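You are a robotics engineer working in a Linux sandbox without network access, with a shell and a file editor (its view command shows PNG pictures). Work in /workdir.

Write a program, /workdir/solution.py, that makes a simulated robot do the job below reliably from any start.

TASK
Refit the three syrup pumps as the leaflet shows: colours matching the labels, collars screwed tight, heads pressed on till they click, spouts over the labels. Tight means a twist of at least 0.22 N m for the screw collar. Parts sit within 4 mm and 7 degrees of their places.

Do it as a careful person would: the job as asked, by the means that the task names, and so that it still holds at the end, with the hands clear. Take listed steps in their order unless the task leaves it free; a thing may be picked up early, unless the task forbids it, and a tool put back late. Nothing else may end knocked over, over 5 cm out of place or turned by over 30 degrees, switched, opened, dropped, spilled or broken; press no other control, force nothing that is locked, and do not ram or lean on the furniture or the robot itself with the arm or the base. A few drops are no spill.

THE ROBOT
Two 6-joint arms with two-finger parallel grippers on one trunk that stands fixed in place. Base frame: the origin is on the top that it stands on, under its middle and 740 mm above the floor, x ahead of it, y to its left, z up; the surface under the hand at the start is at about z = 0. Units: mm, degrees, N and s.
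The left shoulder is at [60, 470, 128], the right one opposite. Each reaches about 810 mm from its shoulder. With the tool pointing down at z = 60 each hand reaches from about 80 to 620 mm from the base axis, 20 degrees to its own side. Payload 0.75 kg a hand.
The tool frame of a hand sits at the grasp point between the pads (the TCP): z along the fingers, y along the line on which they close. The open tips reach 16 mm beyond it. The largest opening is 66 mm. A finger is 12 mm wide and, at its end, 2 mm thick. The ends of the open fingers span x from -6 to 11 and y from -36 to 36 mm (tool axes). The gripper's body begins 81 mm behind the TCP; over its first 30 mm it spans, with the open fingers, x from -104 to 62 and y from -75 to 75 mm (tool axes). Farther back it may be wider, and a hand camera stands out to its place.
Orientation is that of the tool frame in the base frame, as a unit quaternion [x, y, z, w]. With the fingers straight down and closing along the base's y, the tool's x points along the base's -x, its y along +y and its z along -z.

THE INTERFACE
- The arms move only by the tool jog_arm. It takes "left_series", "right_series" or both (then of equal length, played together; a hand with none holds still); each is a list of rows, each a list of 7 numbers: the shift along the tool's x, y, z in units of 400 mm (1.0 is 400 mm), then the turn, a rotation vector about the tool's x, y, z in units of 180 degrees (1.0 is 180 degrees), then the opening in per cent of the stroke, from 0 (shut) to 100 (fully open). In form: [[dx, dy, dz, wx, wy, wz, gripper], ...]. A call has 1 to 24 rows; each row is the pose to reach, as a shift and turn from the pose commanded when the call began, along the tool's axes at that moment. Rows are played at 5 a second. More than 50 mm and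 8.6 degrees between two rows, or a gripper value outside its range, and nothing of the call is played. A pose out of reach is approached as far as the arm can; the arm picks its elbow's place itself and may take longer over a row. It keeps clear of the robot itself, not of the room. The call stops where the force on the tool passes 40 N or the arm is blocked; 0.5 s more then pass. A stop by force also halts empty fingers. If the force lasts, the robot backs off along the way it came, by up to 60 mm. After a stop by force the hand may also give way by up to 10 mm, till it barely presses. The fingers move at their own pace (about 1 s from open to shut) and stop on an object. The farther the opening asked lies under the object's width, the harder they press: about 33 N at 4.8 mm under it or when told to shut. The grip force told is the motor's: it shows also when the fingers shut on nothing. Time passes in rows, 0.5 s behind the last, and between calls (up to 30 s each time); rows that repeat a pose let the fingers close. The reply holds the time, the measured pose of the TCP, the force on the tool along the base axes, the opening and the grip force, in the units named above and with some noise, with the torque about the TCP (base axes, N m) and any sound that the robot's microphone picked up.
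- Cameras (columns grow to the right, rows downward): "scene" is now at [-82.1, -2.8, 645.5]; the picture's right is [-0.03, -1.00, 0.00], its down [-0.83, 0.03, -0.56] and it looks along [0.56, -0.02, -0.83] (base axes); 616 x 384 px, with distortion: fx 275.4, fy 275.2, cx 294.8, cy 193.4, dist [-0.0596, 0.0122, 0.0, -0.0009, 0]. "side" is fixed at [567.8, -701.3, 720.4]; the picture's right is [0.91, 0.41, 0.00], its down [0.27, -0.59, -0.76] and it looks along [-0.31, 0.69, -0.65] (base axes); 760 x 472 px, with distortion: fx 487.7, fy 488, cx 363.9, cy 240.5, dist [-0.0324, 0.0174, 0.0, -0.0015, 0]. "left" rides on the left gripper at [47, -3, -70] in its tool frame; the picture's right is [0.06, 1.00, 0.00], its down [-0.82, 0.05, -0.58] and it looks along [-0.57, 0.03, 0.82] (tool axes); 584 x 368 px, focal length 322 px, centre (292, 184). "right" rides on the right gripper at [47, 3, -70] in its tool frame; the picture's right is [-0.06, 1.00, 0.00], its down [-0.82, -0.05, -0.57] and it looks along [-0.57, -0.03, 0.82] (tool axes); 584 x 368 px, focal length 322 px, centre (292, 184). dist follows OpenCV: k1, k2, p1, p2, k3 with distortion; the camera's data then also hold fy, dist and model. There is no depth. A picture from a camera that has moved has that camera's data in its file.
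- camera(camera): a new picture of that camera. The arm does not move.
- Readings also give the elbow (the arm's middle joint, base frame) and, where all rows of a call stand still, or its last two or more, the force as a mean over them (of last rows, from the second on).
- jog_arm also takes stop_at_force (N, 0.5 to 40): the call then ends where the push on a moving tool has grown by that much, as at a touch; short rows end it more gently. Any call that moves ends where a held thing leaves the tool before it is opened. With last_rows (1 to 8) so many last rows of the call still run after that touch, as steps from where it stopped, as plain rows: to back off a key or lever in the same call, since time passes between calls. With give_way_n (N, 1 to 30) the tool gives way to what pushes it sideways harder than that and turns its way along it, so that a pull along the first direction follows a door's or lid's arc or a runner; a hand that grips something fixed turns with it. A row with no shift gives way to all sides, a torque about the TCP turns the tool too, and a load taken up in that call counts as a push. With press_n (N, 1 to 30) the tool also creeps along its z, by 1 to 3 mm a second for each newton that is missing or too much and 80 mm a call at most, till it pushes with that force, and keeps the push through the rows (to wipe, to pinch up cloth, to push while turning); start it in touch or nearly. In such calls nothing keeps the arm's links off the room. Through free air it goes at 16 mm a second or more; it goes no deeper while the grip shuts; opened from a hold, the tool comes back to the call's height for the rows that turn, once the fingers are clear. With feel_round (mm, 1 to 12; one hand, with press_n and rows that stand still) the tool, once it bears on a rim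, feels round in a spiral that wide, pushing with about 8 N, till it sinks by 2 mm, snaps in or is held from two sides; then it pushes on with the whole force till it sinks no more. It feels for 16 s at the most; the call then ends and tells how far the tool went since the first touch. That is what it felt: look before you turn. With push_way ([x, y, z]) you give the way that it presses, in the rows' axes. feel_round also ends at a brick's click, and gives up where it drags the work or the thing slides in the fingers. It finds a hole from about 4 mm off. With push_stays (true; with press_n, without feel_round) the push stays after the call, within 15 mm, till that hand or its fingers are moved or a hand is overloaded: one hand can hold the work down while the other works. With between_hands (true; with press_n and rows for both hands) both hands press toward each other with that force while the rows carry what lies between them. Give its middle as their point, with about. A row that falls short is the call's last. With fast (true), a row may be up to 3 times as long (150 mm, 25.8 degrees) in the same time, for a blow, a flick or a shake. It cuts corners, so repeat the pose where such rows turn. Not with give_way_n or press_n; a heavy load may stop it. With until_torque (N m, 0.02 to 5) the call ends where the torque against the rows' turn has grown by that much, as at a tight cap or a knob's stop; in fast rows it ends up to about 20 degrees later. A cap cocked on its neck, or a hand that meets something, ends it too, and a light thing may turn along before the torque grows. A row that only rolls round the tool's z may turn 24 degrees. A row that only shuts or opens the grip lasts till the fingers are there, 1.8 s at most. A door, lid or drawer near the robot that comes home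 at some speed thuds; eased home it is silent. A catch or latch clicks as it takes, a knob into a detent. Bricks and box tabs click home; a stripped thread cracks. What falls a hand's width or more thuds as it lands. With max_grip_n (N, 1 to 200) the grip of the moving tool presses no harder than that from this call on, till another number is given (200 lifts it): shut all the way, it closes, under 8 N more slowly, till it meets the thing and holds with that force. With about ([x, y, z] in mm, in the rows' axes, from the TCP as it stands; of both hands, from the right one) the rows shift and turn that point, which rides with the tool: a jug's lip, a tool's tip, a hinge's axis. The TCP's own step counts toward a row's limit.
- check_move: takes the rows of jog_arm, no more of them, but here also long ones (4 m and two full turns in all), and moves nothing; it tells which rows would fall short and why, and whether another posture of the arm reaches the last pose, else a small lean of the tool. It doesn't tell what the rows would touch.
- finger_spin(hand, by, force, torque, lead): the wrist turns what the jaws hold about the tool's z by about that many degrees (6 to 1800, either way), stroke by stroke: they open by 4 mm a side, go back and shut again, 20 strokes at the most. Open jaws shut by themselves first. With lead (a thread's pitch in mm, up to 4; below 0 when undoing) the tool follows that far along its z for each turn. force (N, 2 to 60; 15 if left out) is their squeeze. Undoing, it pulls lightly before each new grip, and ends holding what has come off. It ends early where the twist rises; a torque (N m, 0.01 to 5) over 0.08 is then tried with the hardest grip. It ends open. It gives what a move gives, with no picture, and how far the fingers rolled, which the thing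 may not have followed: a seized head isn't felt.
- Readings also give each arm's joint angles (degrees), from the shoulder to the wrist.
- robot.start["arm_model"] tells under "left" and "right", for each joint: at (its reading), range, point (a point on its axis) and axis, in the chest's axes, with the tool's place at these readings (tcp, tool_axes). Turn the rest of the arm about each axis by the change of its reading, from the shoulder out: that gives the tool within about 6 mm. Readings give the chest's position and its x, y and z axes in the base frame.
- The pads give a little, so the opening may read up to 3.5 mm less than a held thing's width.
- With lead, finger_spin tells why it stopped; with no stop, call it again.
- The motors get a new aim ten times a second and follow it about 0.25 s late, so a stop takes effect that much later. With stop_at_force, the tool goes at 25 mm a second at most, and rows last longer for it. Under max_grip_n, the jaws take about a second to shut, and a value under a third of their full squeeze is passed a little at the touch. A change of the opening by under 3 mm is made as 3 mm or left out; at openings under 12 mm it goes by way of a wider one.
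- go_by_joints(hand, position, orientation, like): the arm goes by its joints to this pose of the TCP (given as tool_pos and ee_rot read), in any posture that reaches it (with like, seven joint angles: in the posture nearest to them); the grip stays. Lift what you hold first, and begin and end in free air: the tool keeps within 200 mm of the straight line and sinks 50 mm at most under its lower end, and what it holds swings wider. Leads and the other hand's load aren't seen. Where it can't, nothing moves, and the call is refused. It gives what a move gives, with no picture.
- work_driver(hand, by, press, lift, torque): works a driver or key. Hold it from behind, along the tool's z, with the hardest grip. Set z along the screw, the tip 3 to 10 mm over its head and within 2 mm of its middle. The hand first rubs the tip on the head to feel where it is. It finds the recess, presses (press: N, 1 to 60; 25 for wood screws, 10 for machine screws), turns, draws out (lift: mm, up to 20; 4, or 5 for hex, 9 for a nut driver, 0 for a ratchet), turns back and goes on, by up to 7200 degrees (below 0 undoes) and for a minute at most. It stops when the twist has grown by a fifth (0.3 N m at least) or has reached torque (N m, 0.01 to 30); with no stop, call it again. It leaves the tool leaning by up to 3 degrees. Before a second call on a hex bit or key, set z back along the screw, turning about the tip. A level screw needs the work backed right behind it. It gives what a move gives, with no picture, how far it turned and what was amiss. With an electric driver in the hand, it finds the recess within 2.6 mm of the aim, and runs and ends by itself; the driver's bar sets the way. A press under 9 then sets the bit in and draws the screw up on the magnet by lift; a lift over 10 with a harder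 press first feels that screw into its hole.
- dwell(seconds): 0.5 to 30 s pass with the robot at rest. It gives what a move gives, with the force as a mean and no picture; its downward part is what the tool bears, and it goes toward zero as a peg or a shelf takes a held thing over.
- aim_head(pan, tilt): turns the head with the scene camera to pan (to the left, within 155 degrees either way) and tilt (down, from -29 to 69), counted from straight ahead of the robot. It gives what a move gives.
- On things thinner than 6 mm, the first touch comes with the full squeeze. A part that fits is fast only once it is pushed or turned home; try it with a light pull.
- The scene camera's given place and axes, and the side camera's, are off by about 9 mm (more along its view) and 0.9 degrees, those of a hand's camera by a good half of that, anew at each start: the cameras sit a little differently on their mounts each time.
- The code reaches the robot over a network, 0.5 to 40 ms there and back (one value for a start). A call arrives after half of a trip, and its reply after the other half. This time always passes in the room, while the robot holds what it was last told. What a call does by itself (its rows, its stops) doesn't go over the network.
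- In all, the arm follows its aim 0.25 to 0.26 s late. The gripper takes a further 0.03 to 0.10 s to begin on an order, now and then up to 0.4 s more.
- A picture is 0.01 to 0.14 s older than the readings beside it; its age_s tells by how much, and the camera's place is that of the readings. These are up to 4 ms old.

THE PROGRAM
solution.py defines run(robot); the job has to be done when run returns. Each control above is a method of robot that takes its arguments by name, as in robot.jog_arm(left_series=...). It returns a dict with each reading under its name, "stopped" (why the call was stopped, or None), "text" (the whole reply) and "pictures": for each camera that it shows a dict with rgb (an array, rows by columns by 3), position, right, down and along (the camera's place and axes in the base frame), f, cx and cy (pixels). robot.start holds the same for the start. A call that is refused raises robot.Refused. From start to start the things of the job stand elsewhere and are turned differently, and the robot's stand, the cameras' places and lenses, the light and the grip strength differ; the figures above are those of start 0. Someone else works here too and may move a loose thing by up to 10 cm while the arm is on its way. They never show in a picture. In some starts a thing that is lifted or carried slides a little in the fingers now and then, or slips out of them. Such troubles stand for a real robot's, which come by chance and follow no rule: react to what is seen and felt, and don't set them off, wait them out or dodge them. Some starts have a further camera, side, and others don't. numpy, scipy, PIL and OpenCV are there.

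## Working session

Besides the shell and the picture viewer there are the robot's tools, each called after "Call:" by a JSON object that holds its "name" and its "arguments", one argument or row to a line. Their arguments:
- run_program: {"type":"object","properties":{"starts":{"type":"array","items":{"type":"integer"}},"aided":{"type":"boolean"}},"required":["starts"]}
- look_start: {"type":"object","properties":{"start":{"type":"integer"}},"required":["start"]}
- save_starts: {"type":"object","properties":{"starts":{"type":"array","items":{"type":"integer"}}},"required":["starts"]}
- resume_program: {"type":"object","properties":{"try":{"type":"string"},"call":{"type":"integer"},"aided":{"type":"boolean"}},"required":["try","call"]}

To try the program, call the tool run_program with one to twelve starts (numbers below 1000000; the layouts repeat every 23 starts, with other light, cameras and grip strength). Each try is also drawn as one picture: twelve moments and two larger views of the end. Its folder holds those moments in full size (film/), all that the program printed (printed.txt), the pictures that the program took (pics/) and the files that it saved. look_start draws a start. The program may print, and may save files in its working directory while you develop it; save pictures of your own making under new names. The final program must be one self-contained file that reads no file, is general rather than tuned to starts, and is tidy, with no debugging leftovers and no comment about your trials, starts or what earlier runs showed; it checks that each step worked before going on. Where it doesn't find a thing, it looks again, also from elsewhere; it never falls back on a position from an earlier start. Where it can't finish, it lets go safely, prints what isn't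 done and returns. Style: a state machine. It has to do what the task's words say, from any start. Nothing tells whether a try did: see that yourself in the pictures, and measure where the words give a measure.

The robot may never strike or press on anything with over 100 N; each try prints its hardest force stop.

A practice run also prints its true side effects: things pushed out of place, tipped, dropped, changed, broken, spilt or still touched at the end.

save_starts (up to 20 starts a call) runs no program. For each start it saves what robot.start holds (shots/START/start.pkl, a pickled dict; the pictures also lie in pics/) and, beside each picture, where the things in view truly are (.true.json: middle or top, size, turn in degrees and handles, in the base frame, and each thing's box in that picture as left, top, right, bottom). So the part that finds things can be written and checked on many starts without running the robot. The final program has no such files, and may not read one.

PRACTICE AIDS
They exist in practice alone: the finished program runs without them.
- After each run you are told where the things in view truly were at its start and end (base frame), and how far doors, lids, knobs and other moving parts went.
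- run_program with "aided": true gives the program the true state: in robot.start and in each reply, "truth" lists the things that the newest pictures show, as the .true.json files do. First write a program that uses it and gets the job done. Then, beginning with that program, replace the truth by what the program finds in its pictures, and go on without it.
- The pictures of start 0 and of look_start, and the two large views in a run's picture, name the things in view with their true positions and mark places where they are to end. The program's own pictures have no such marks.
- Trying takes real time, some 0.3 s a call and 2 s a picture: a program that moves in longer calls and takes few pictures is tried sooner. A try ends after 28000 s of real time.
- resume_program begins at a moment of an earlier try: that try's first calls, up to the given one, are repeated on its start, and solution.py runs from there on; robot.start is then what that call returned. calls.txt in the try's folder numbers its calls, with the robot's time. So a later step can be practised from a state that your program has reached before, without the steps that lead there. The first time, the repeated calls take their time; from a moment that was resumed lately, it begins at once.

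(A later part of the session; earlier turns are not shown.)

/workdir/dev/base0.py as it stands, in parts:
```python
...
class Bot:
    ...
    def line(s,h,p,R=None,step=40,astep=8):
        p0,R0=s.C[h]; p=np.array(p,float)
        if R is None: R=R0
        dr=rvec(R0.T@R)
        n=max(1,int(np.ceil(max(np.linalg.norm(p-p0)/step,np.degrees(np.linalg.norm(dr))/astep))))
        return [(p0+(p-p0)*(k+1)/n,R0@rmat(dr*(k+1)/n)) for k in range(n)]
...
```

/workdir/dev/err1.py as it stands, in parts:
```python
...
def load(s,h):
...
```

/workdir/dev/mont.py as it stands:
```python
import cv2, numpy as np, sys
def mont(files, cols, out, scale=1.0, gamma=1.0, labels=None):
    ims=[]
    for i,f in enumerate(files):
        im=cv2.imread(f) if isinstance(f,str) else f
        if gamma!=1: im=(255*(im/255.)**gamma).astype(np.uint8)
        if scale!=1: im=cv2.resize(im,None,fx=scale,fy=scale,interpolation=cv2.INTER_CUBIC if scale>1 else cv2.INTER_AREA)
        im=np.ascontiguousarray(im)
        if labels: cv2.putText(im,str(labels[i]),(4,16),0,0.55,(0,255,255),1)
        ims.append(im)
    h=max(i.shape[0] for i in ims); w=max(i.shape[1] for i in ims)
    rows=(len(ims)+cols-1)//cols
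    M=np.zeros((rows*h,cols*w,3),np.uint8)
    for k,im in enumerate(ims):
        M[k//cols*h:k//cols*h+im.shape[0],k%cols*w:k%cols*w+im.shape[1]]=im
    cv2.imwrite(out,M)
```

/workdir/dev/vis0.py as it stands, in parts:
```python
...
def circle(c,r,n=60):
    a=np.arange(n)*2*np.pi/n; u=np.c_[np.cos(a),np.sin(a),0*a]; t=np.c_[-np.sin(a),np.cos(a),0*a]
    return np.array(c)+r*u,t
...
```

View /workdir/dev/m1.png

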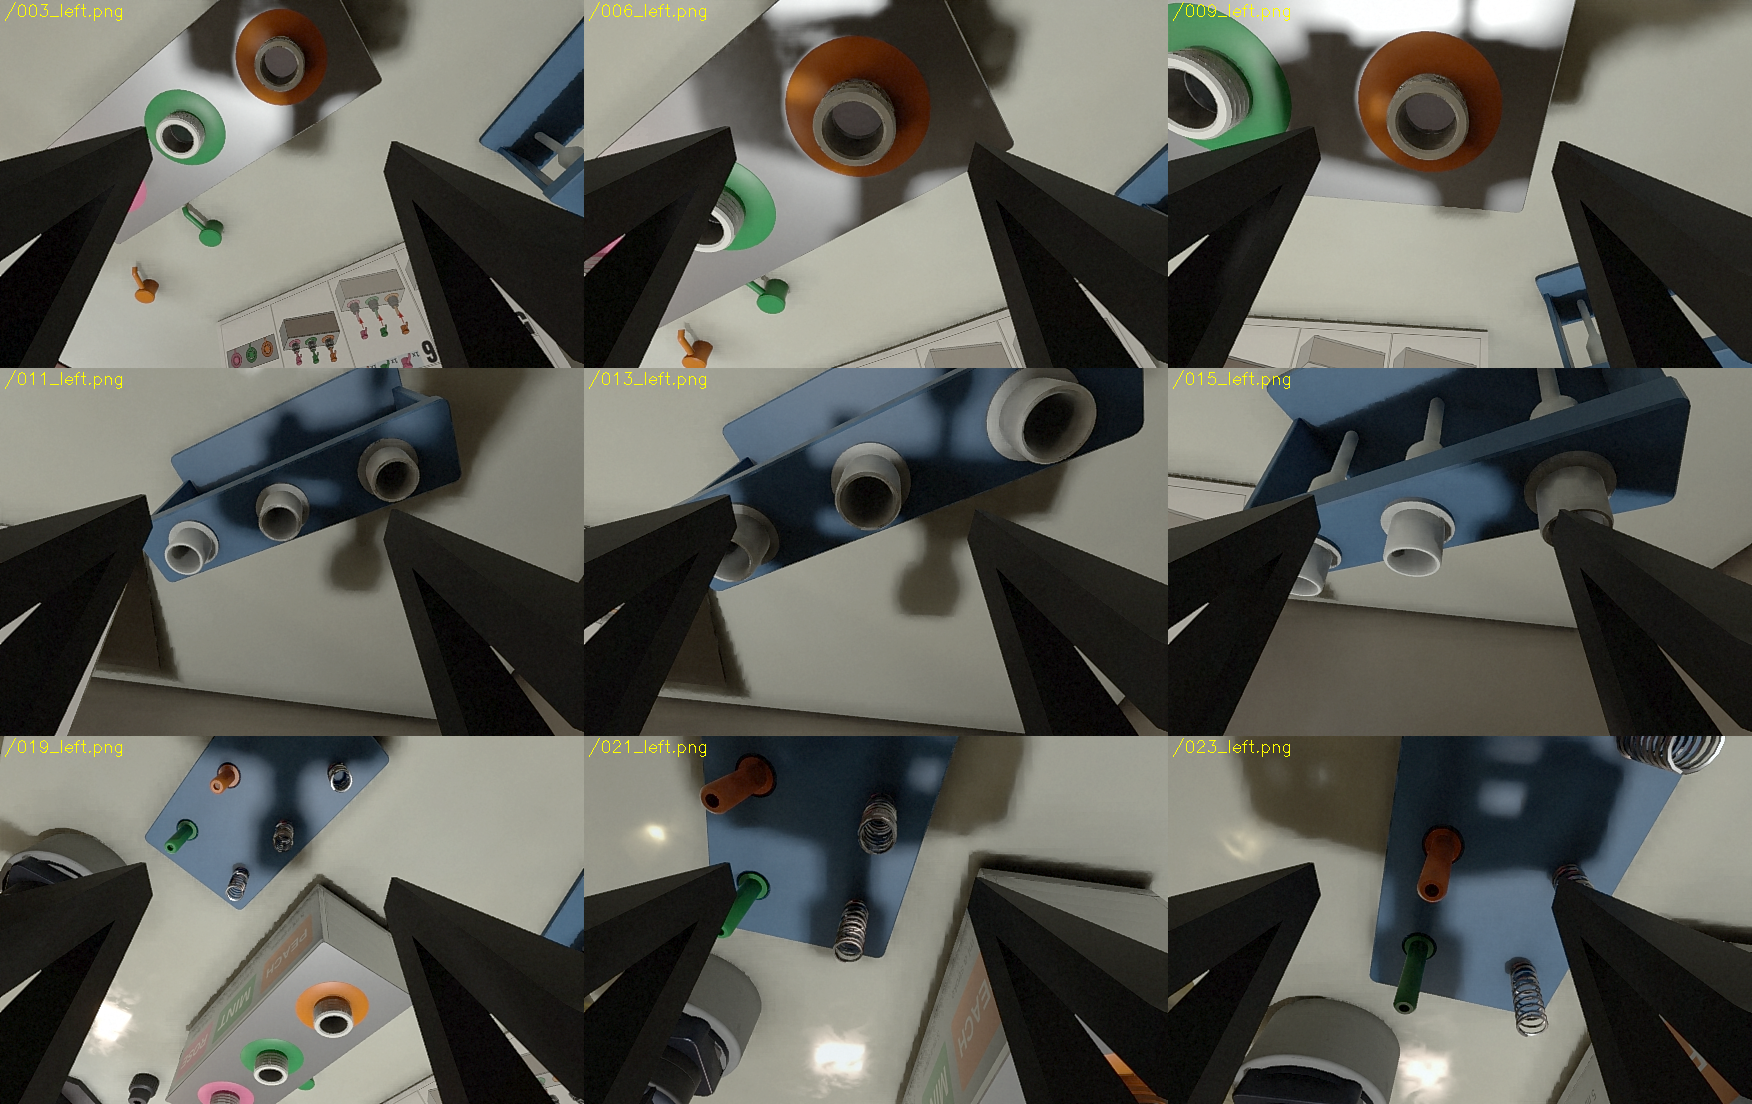

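View /workdir/dev/m2.png

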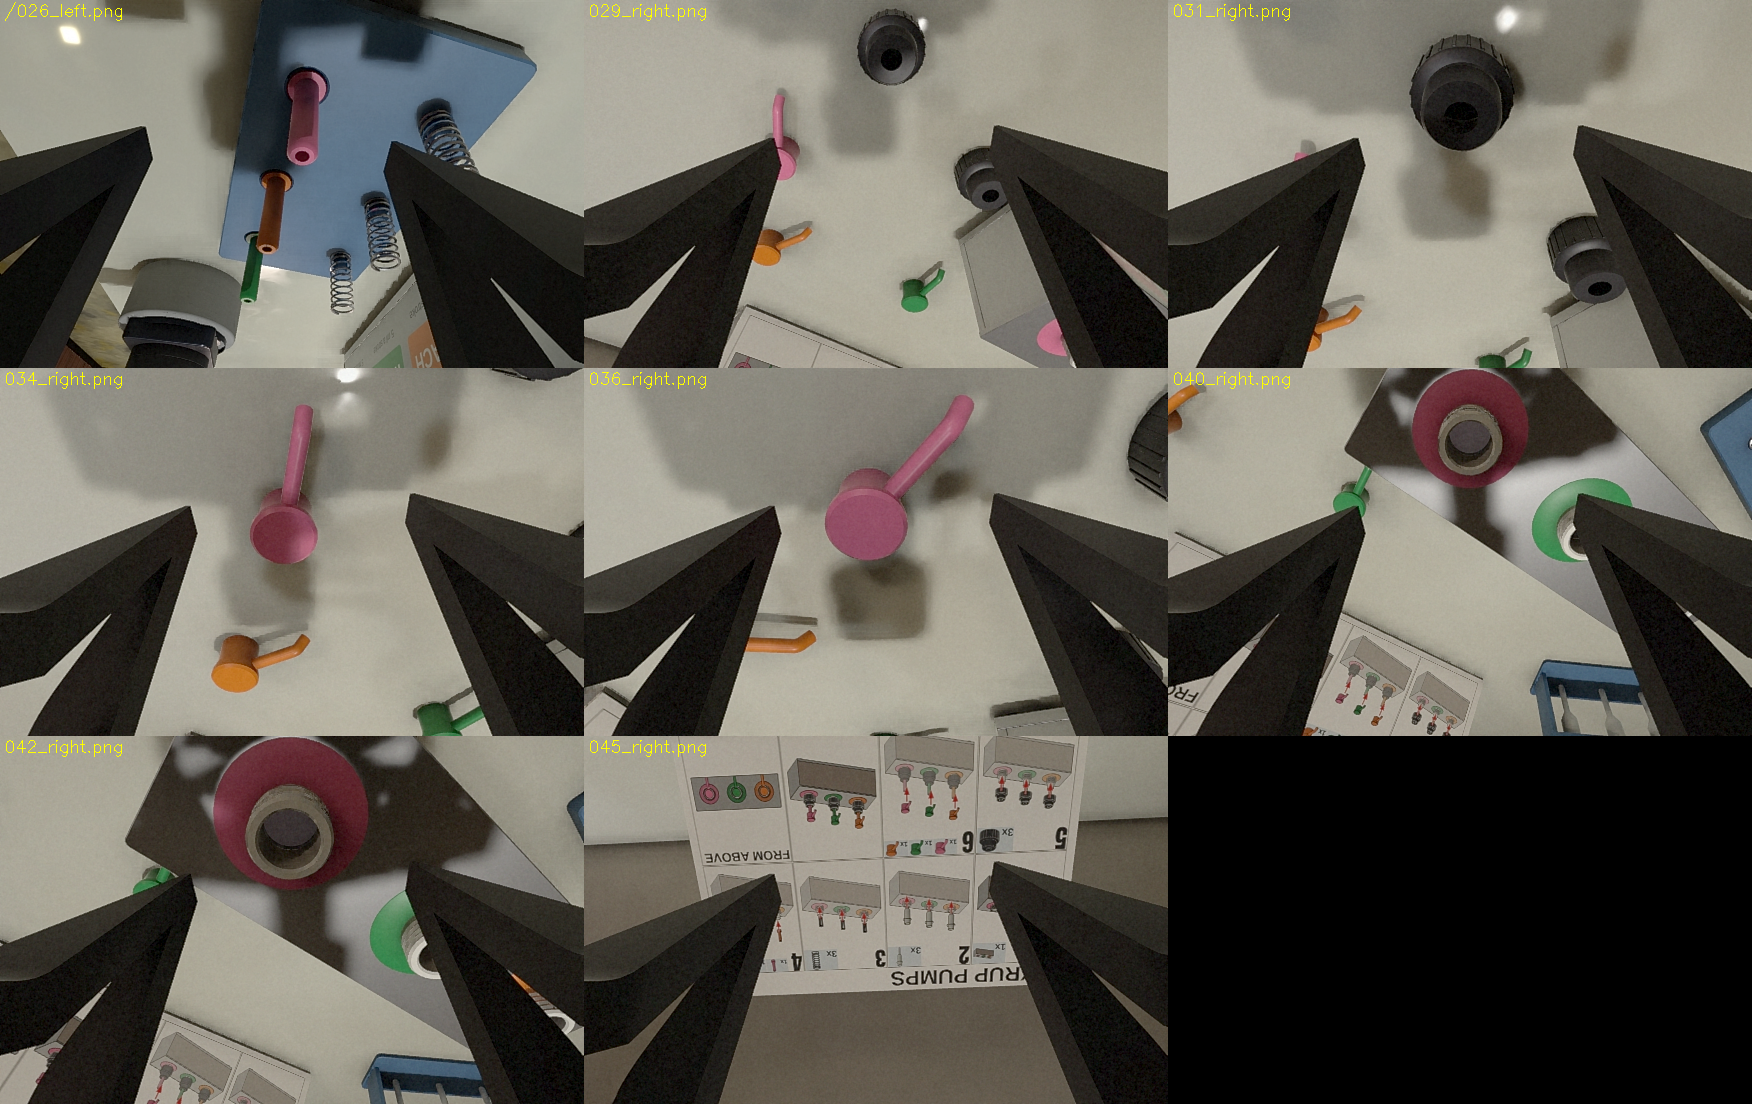

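```bash
cd /workdir/dev && cat > col1.py <<'E'
import pickle,json,numpy as np,cv2
from mont import mont
np.set_printoptions(precision=2,suppress=True,linewidth=200)
s=pickle.load(open('../shots/0/start.pkl','rb'))
for k,p in s['pictures'].items(): print(k,{a:(b if a!='rgb' else b.shape) for a,b in p.items()})
ims=[];fs=set()
for i in range(40):
    s=pickle.load(open(f'../shots/{i}/start.pkl','rb'))
    for h in('left','right'): fs.add((s['pictures'][h]['f'],s['pictures'][h]['cx'],s['pictures'][h]['cy'],s['pictures'][h]['rgb'].shape))
    ims.append(s['pictures']['scene']['rgb'][:,:,::-1])
print(fs)
mont(ims[:24],4,'m1.png',scale=0.75,labels=list(range(24)))
E
python3 col1.py
```

```text
scene {'position': array([-82.1,  -2.8, 645.5]), 'right': array([-0.03, -1.  ,  0.  ]), 'down': array([-0.83,  0.03, -0.56]), 'along': array([ 0.56, -0.02, -0.83]), 'f': 275.4, 'cx': 294.8, 'cy': 193.4, 'fy': 275.2, 'dist': array([-0.06,  0.01,  0.  , -0.  ,  0.  ]), 'model': 'radial', 'age_s': 0.082, 'rgb': (384, 616, 3)}
right {'position': array([ 254. , -466.5,  395.7]), 'right': array([ 0.06,  1.  , -0.  ]), 'down': array([ 0.83, -0.05,  0.56]), 'along': array([ 0.56, -0.04, -0.83]), 'f': 322.5, 'cx': 292.0, 'cy': 184.0, 'age_s': 0.103, 'rgb': (368, 584, 3)}
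left {'position': array([268.3, 273.9, 403. ]), 'right': array([-0.06,  1.  ,  0.01]), 'down': array([0.83, 0.04, 0.56]), 'along': array([ 0.56,  0.04, -0.83]), 'f': 322.5, 'cx': 292.0, 'cy': 184.0, 'age_s': 0.084, 'rgb': (368, 584, 3)}
side {'position': array([ 567.8, -701.3,  720.4]), 'right': array([0.91, 0.41, 0.  ]), 'down': array([ 0.27, -0.59, -0.76]), 'along': array([-0.31,  0.69, -0.65]), 'f': 487.7, 'cx': 363.9, 'cy': 240.5, 'fy': 488.0, 'dist': array([-0.03,  0.02,  0.  , -0.  ,  0.  ]), 'model': 'radial', 'age_s': 0.084, 'rgb': (472, 760, 3)}
{(322.5, 292.0, 184.0, (368, 584, 3))}
```

View /workdir/dev/m1.png

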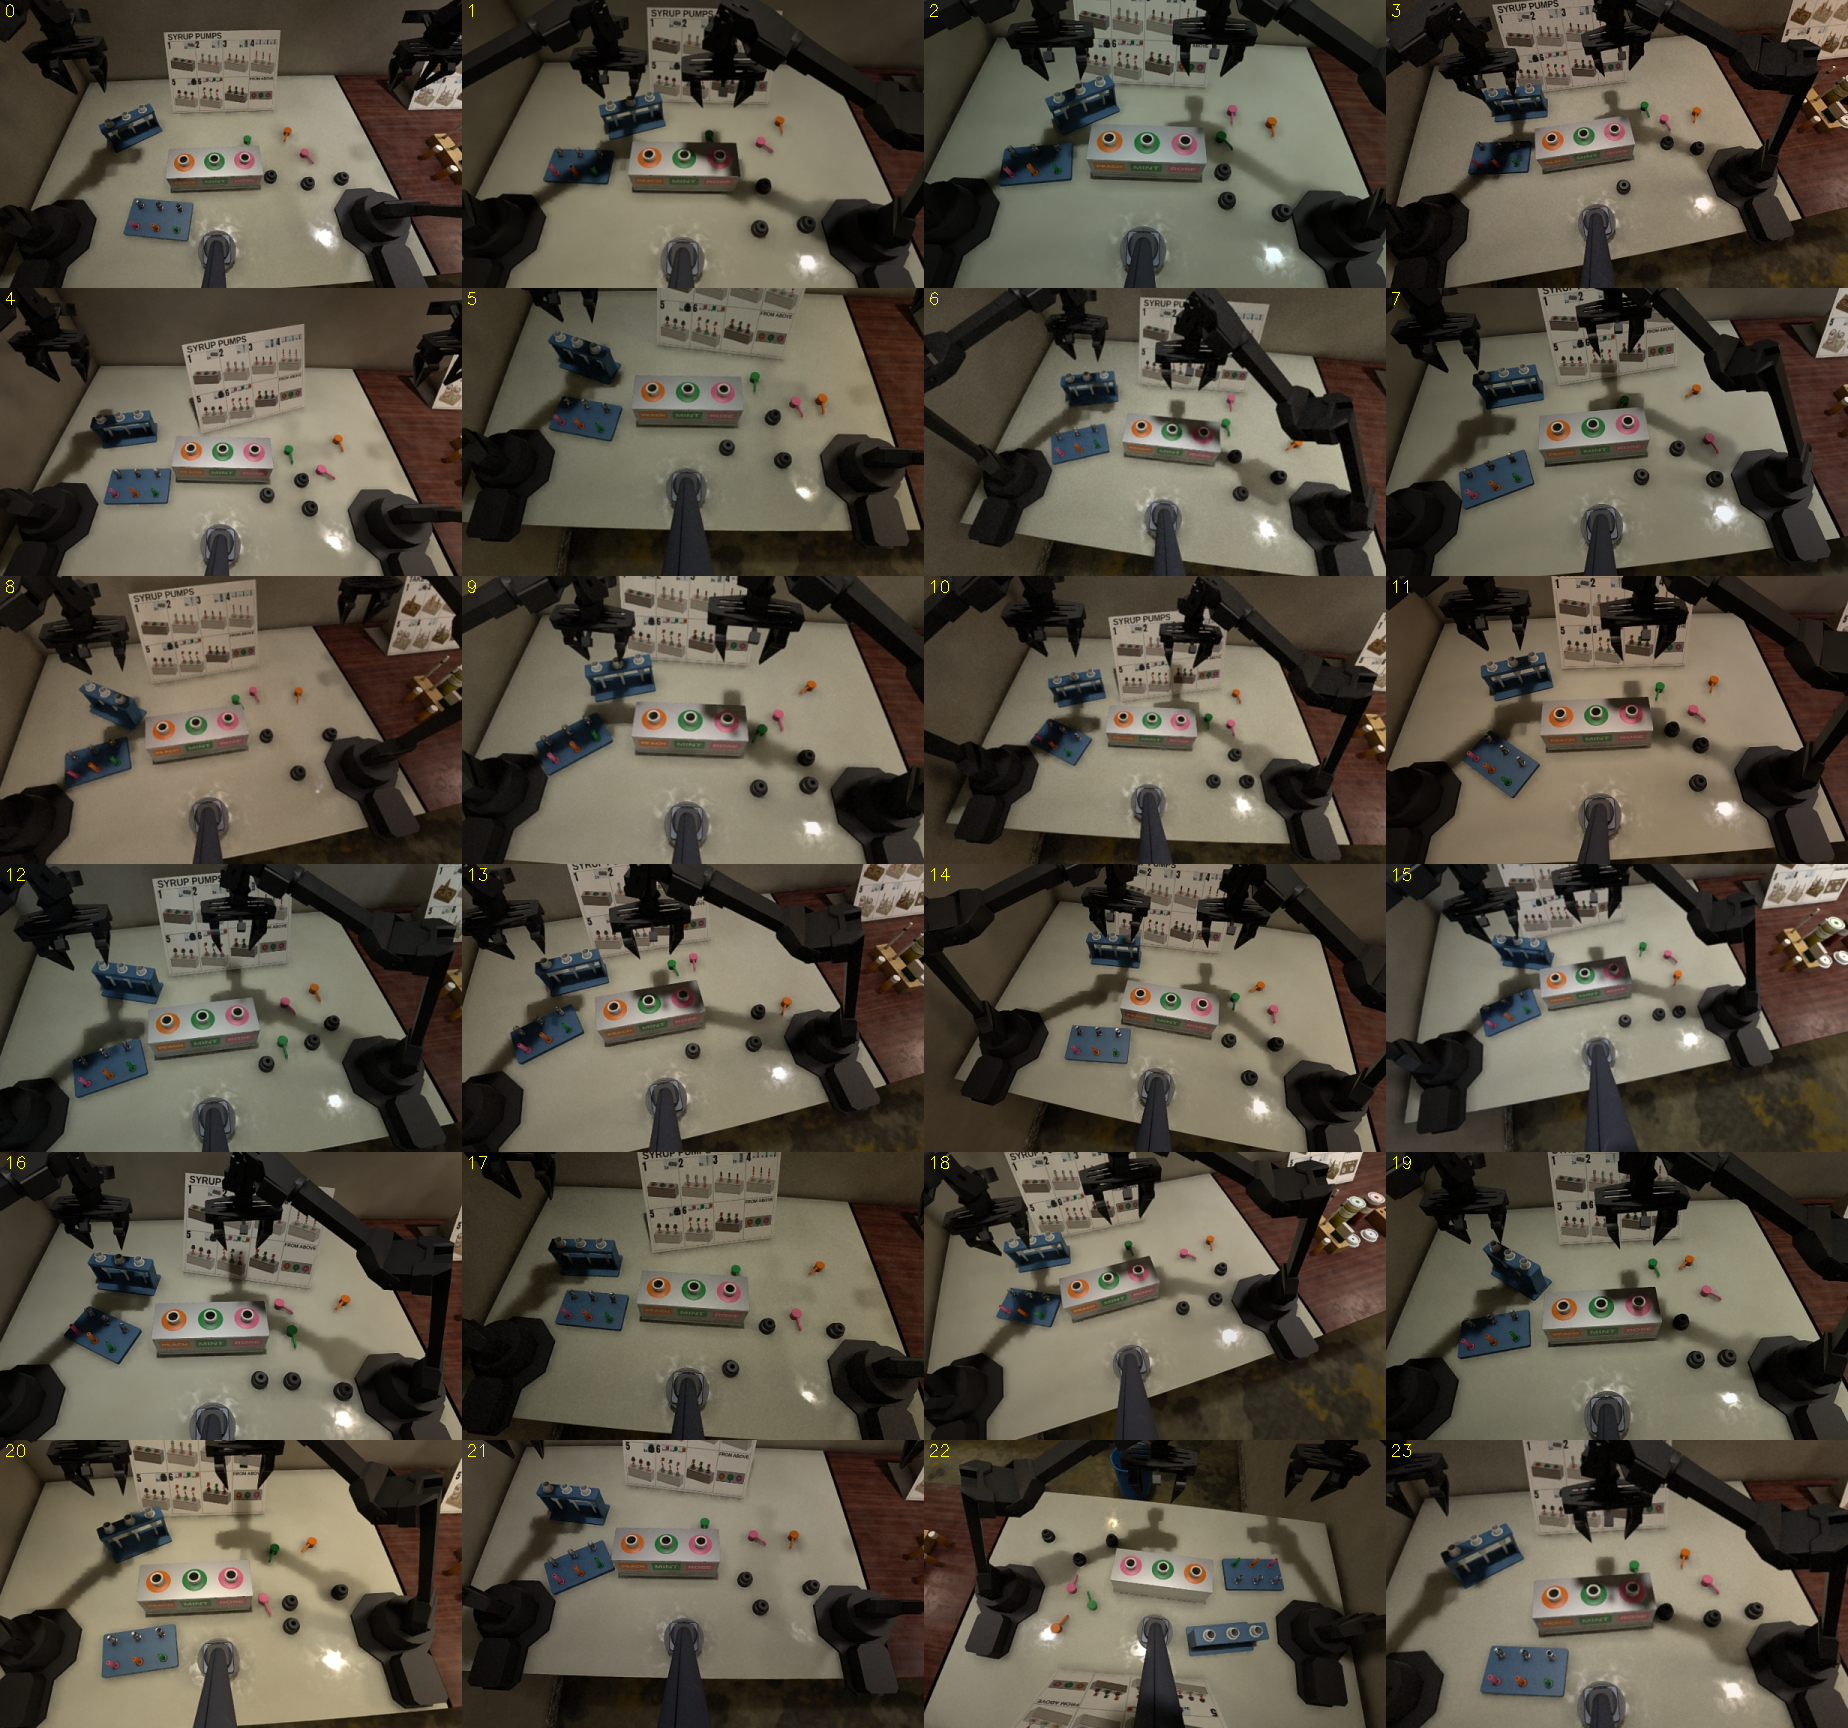

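```bash
cd /workdir/dev && cat > col2.py <<'E'
import pickle,json,numpy as np,cv2,glob
from mont import mont
np.set_printoptions(precision=2,suppress=True,linewidth=200)
def feat(rgb):
    I=cv2.GaussianBlur(rgb.astype('f'),(0,0),0.7)
    s=I[::4,::4].reshape(-1,3); m=s.mean(1)
    pale=s[(np.ptp(s,axis=1)<0.4*m)&(m>np.quantile(m,0.5))&(s.max(1)<245)]
    white=np.median(pale/pale.mean(1,keepdims=True),0); lev=np.median(pale.mean(1))
    I=I/white/lev
    L=I.mean(2); C=np.dstack([(2*I[...,0]-I[...,1]-I[...,2])/6**.5,(I[...,1]-I[...,2])/2**.5])/(L[...,None]+0.08)
    return L,C,white,lev
def plot(pics):
    H=np.zeros((500,500))
    for rgb in pics:
        L,C,w,l=feat(rgb); u=np.clip((C.reshape(-1,2)*140+250).astype(int),0,499); np.add.at(H,(499-u[:,1],u[:,0]),1)
    H=np.log1p(H); im=cv2.applyColorMap((255*np.minimum(H/7,1)).astype('u1'),cv2.COLORMAP_JET)
    for r in(.25,.5,1,1.5): cv2.circle(im,(250,250),int(r*140),(255,255,255),1)
    for a in range(0,360,30): cv2.line(im,(250,250),(int(250+250*np.cos(np.radians(a))),int(250-250*np.sin(np.radians(a)))),(128,128,128),1)
    return im
S=[pickle.load(open(f'../shots/{i}/start.pkl','rb'))['pictures'] for i in range(40)]
ims=[plot([s['scene']['rgb'][110:,120:480] for s in S]),plot([s[h]['rgb'] for s in S for h in('left','right')])]
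L=pickle.load(open('../runs/004_start0/log.pkl','rb'))
ims.append(plot([e[2]['pictures'][e[1]['camera']]['rgb'] for e in L if e[0]=='camera']))
for s in(0,1,3):
    L=pickle.load(open(f'../runs/006_start{s}/log.pkl','rb'))
    ims.append(plot([e[2]['pictures'][e[1]['camera']]['rgb'] for e in L if e[0]=='camera'][::4]))
mont(ims,3,'m1.png')
for s in S[:8]: print([(feat(s[h]['rgb'])[2:]) for h in('scene','left','right')])
E
python3 col2.py
```

```text
[(array([1.08, 1.03, 0.88], dtype=float32), np.float32(128.2746)), (array([1.04, 1.04, 0.92], dtype=float32), np.float32(111.23156)), (array([1.06, 1.02, 0.92], dtype=float32), np.float32(139.39214))]
[(array([1.1 , 1.04, 0.86], dtype=float32), np.float32(122.573524)), (array([1.07, 1.05, 0.88], dtype=float32), np.float32(128.77312)), (array([1.06, 1.04, 0.9 ], dtype=float32), np.float32(153.33432))]
[(array([1.01, 1.06, 0.92], dtype=float32), np.float32(117.58745)), (array([1.09, 1.04, 0.87], dtype=float32), np.float32(124.643394)), (array([1.08, 1.04, 0.88], dtype=float32), np.float32(169.28084))]
[(array([1.11, 1.02, 0.87], dtype=float32), np.float32(122.957504)), (array([1.09, 1.04, 0.88], dtype=float32), np.float32(166.31088)), (array([1.12, 1.02, 0.86], dtype=float32), np.float32(122.35498))]
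[(array([1.09, 1.03, 0.89], dtype=float32), np.float32(136.41348)), (array([1.08, 1.03, 0.89], dtype=float32), np.float32(97.768166)), (array([1.05, 1.03, 0.92], dtype=float32), np.float32(186.77617))]
[(array([1.07, 1.05, 0.88], dtype=float32), np.float32(112.47123)), (array([1.09, 1.04, 0.87], dtype=float32), np.float32(102.44125)), (array([1.  , 1.07, 0.93], dtype=float32), np.float32(133.73842))]
[(array([1.06, 1.04, 0.9 ], dtype=float32), np.float32(131.40125)), (array([1.09, 1.04, 0.87], dtype=float32), np.float32(121.8401)), (array([1.07, 1.04, 0.89], dtype=float32), np.float32(148.68764))]
[(array([1.07, 1.04, 0.88], dtype=float32), np.float32(115.44452)), (array([1.09, 1.04, 0.86], dtype=float32), np.float32(103.46149)), (array([1.08, 1.04, 0.88], dtype=float32), np.float32(136.51146))]
```

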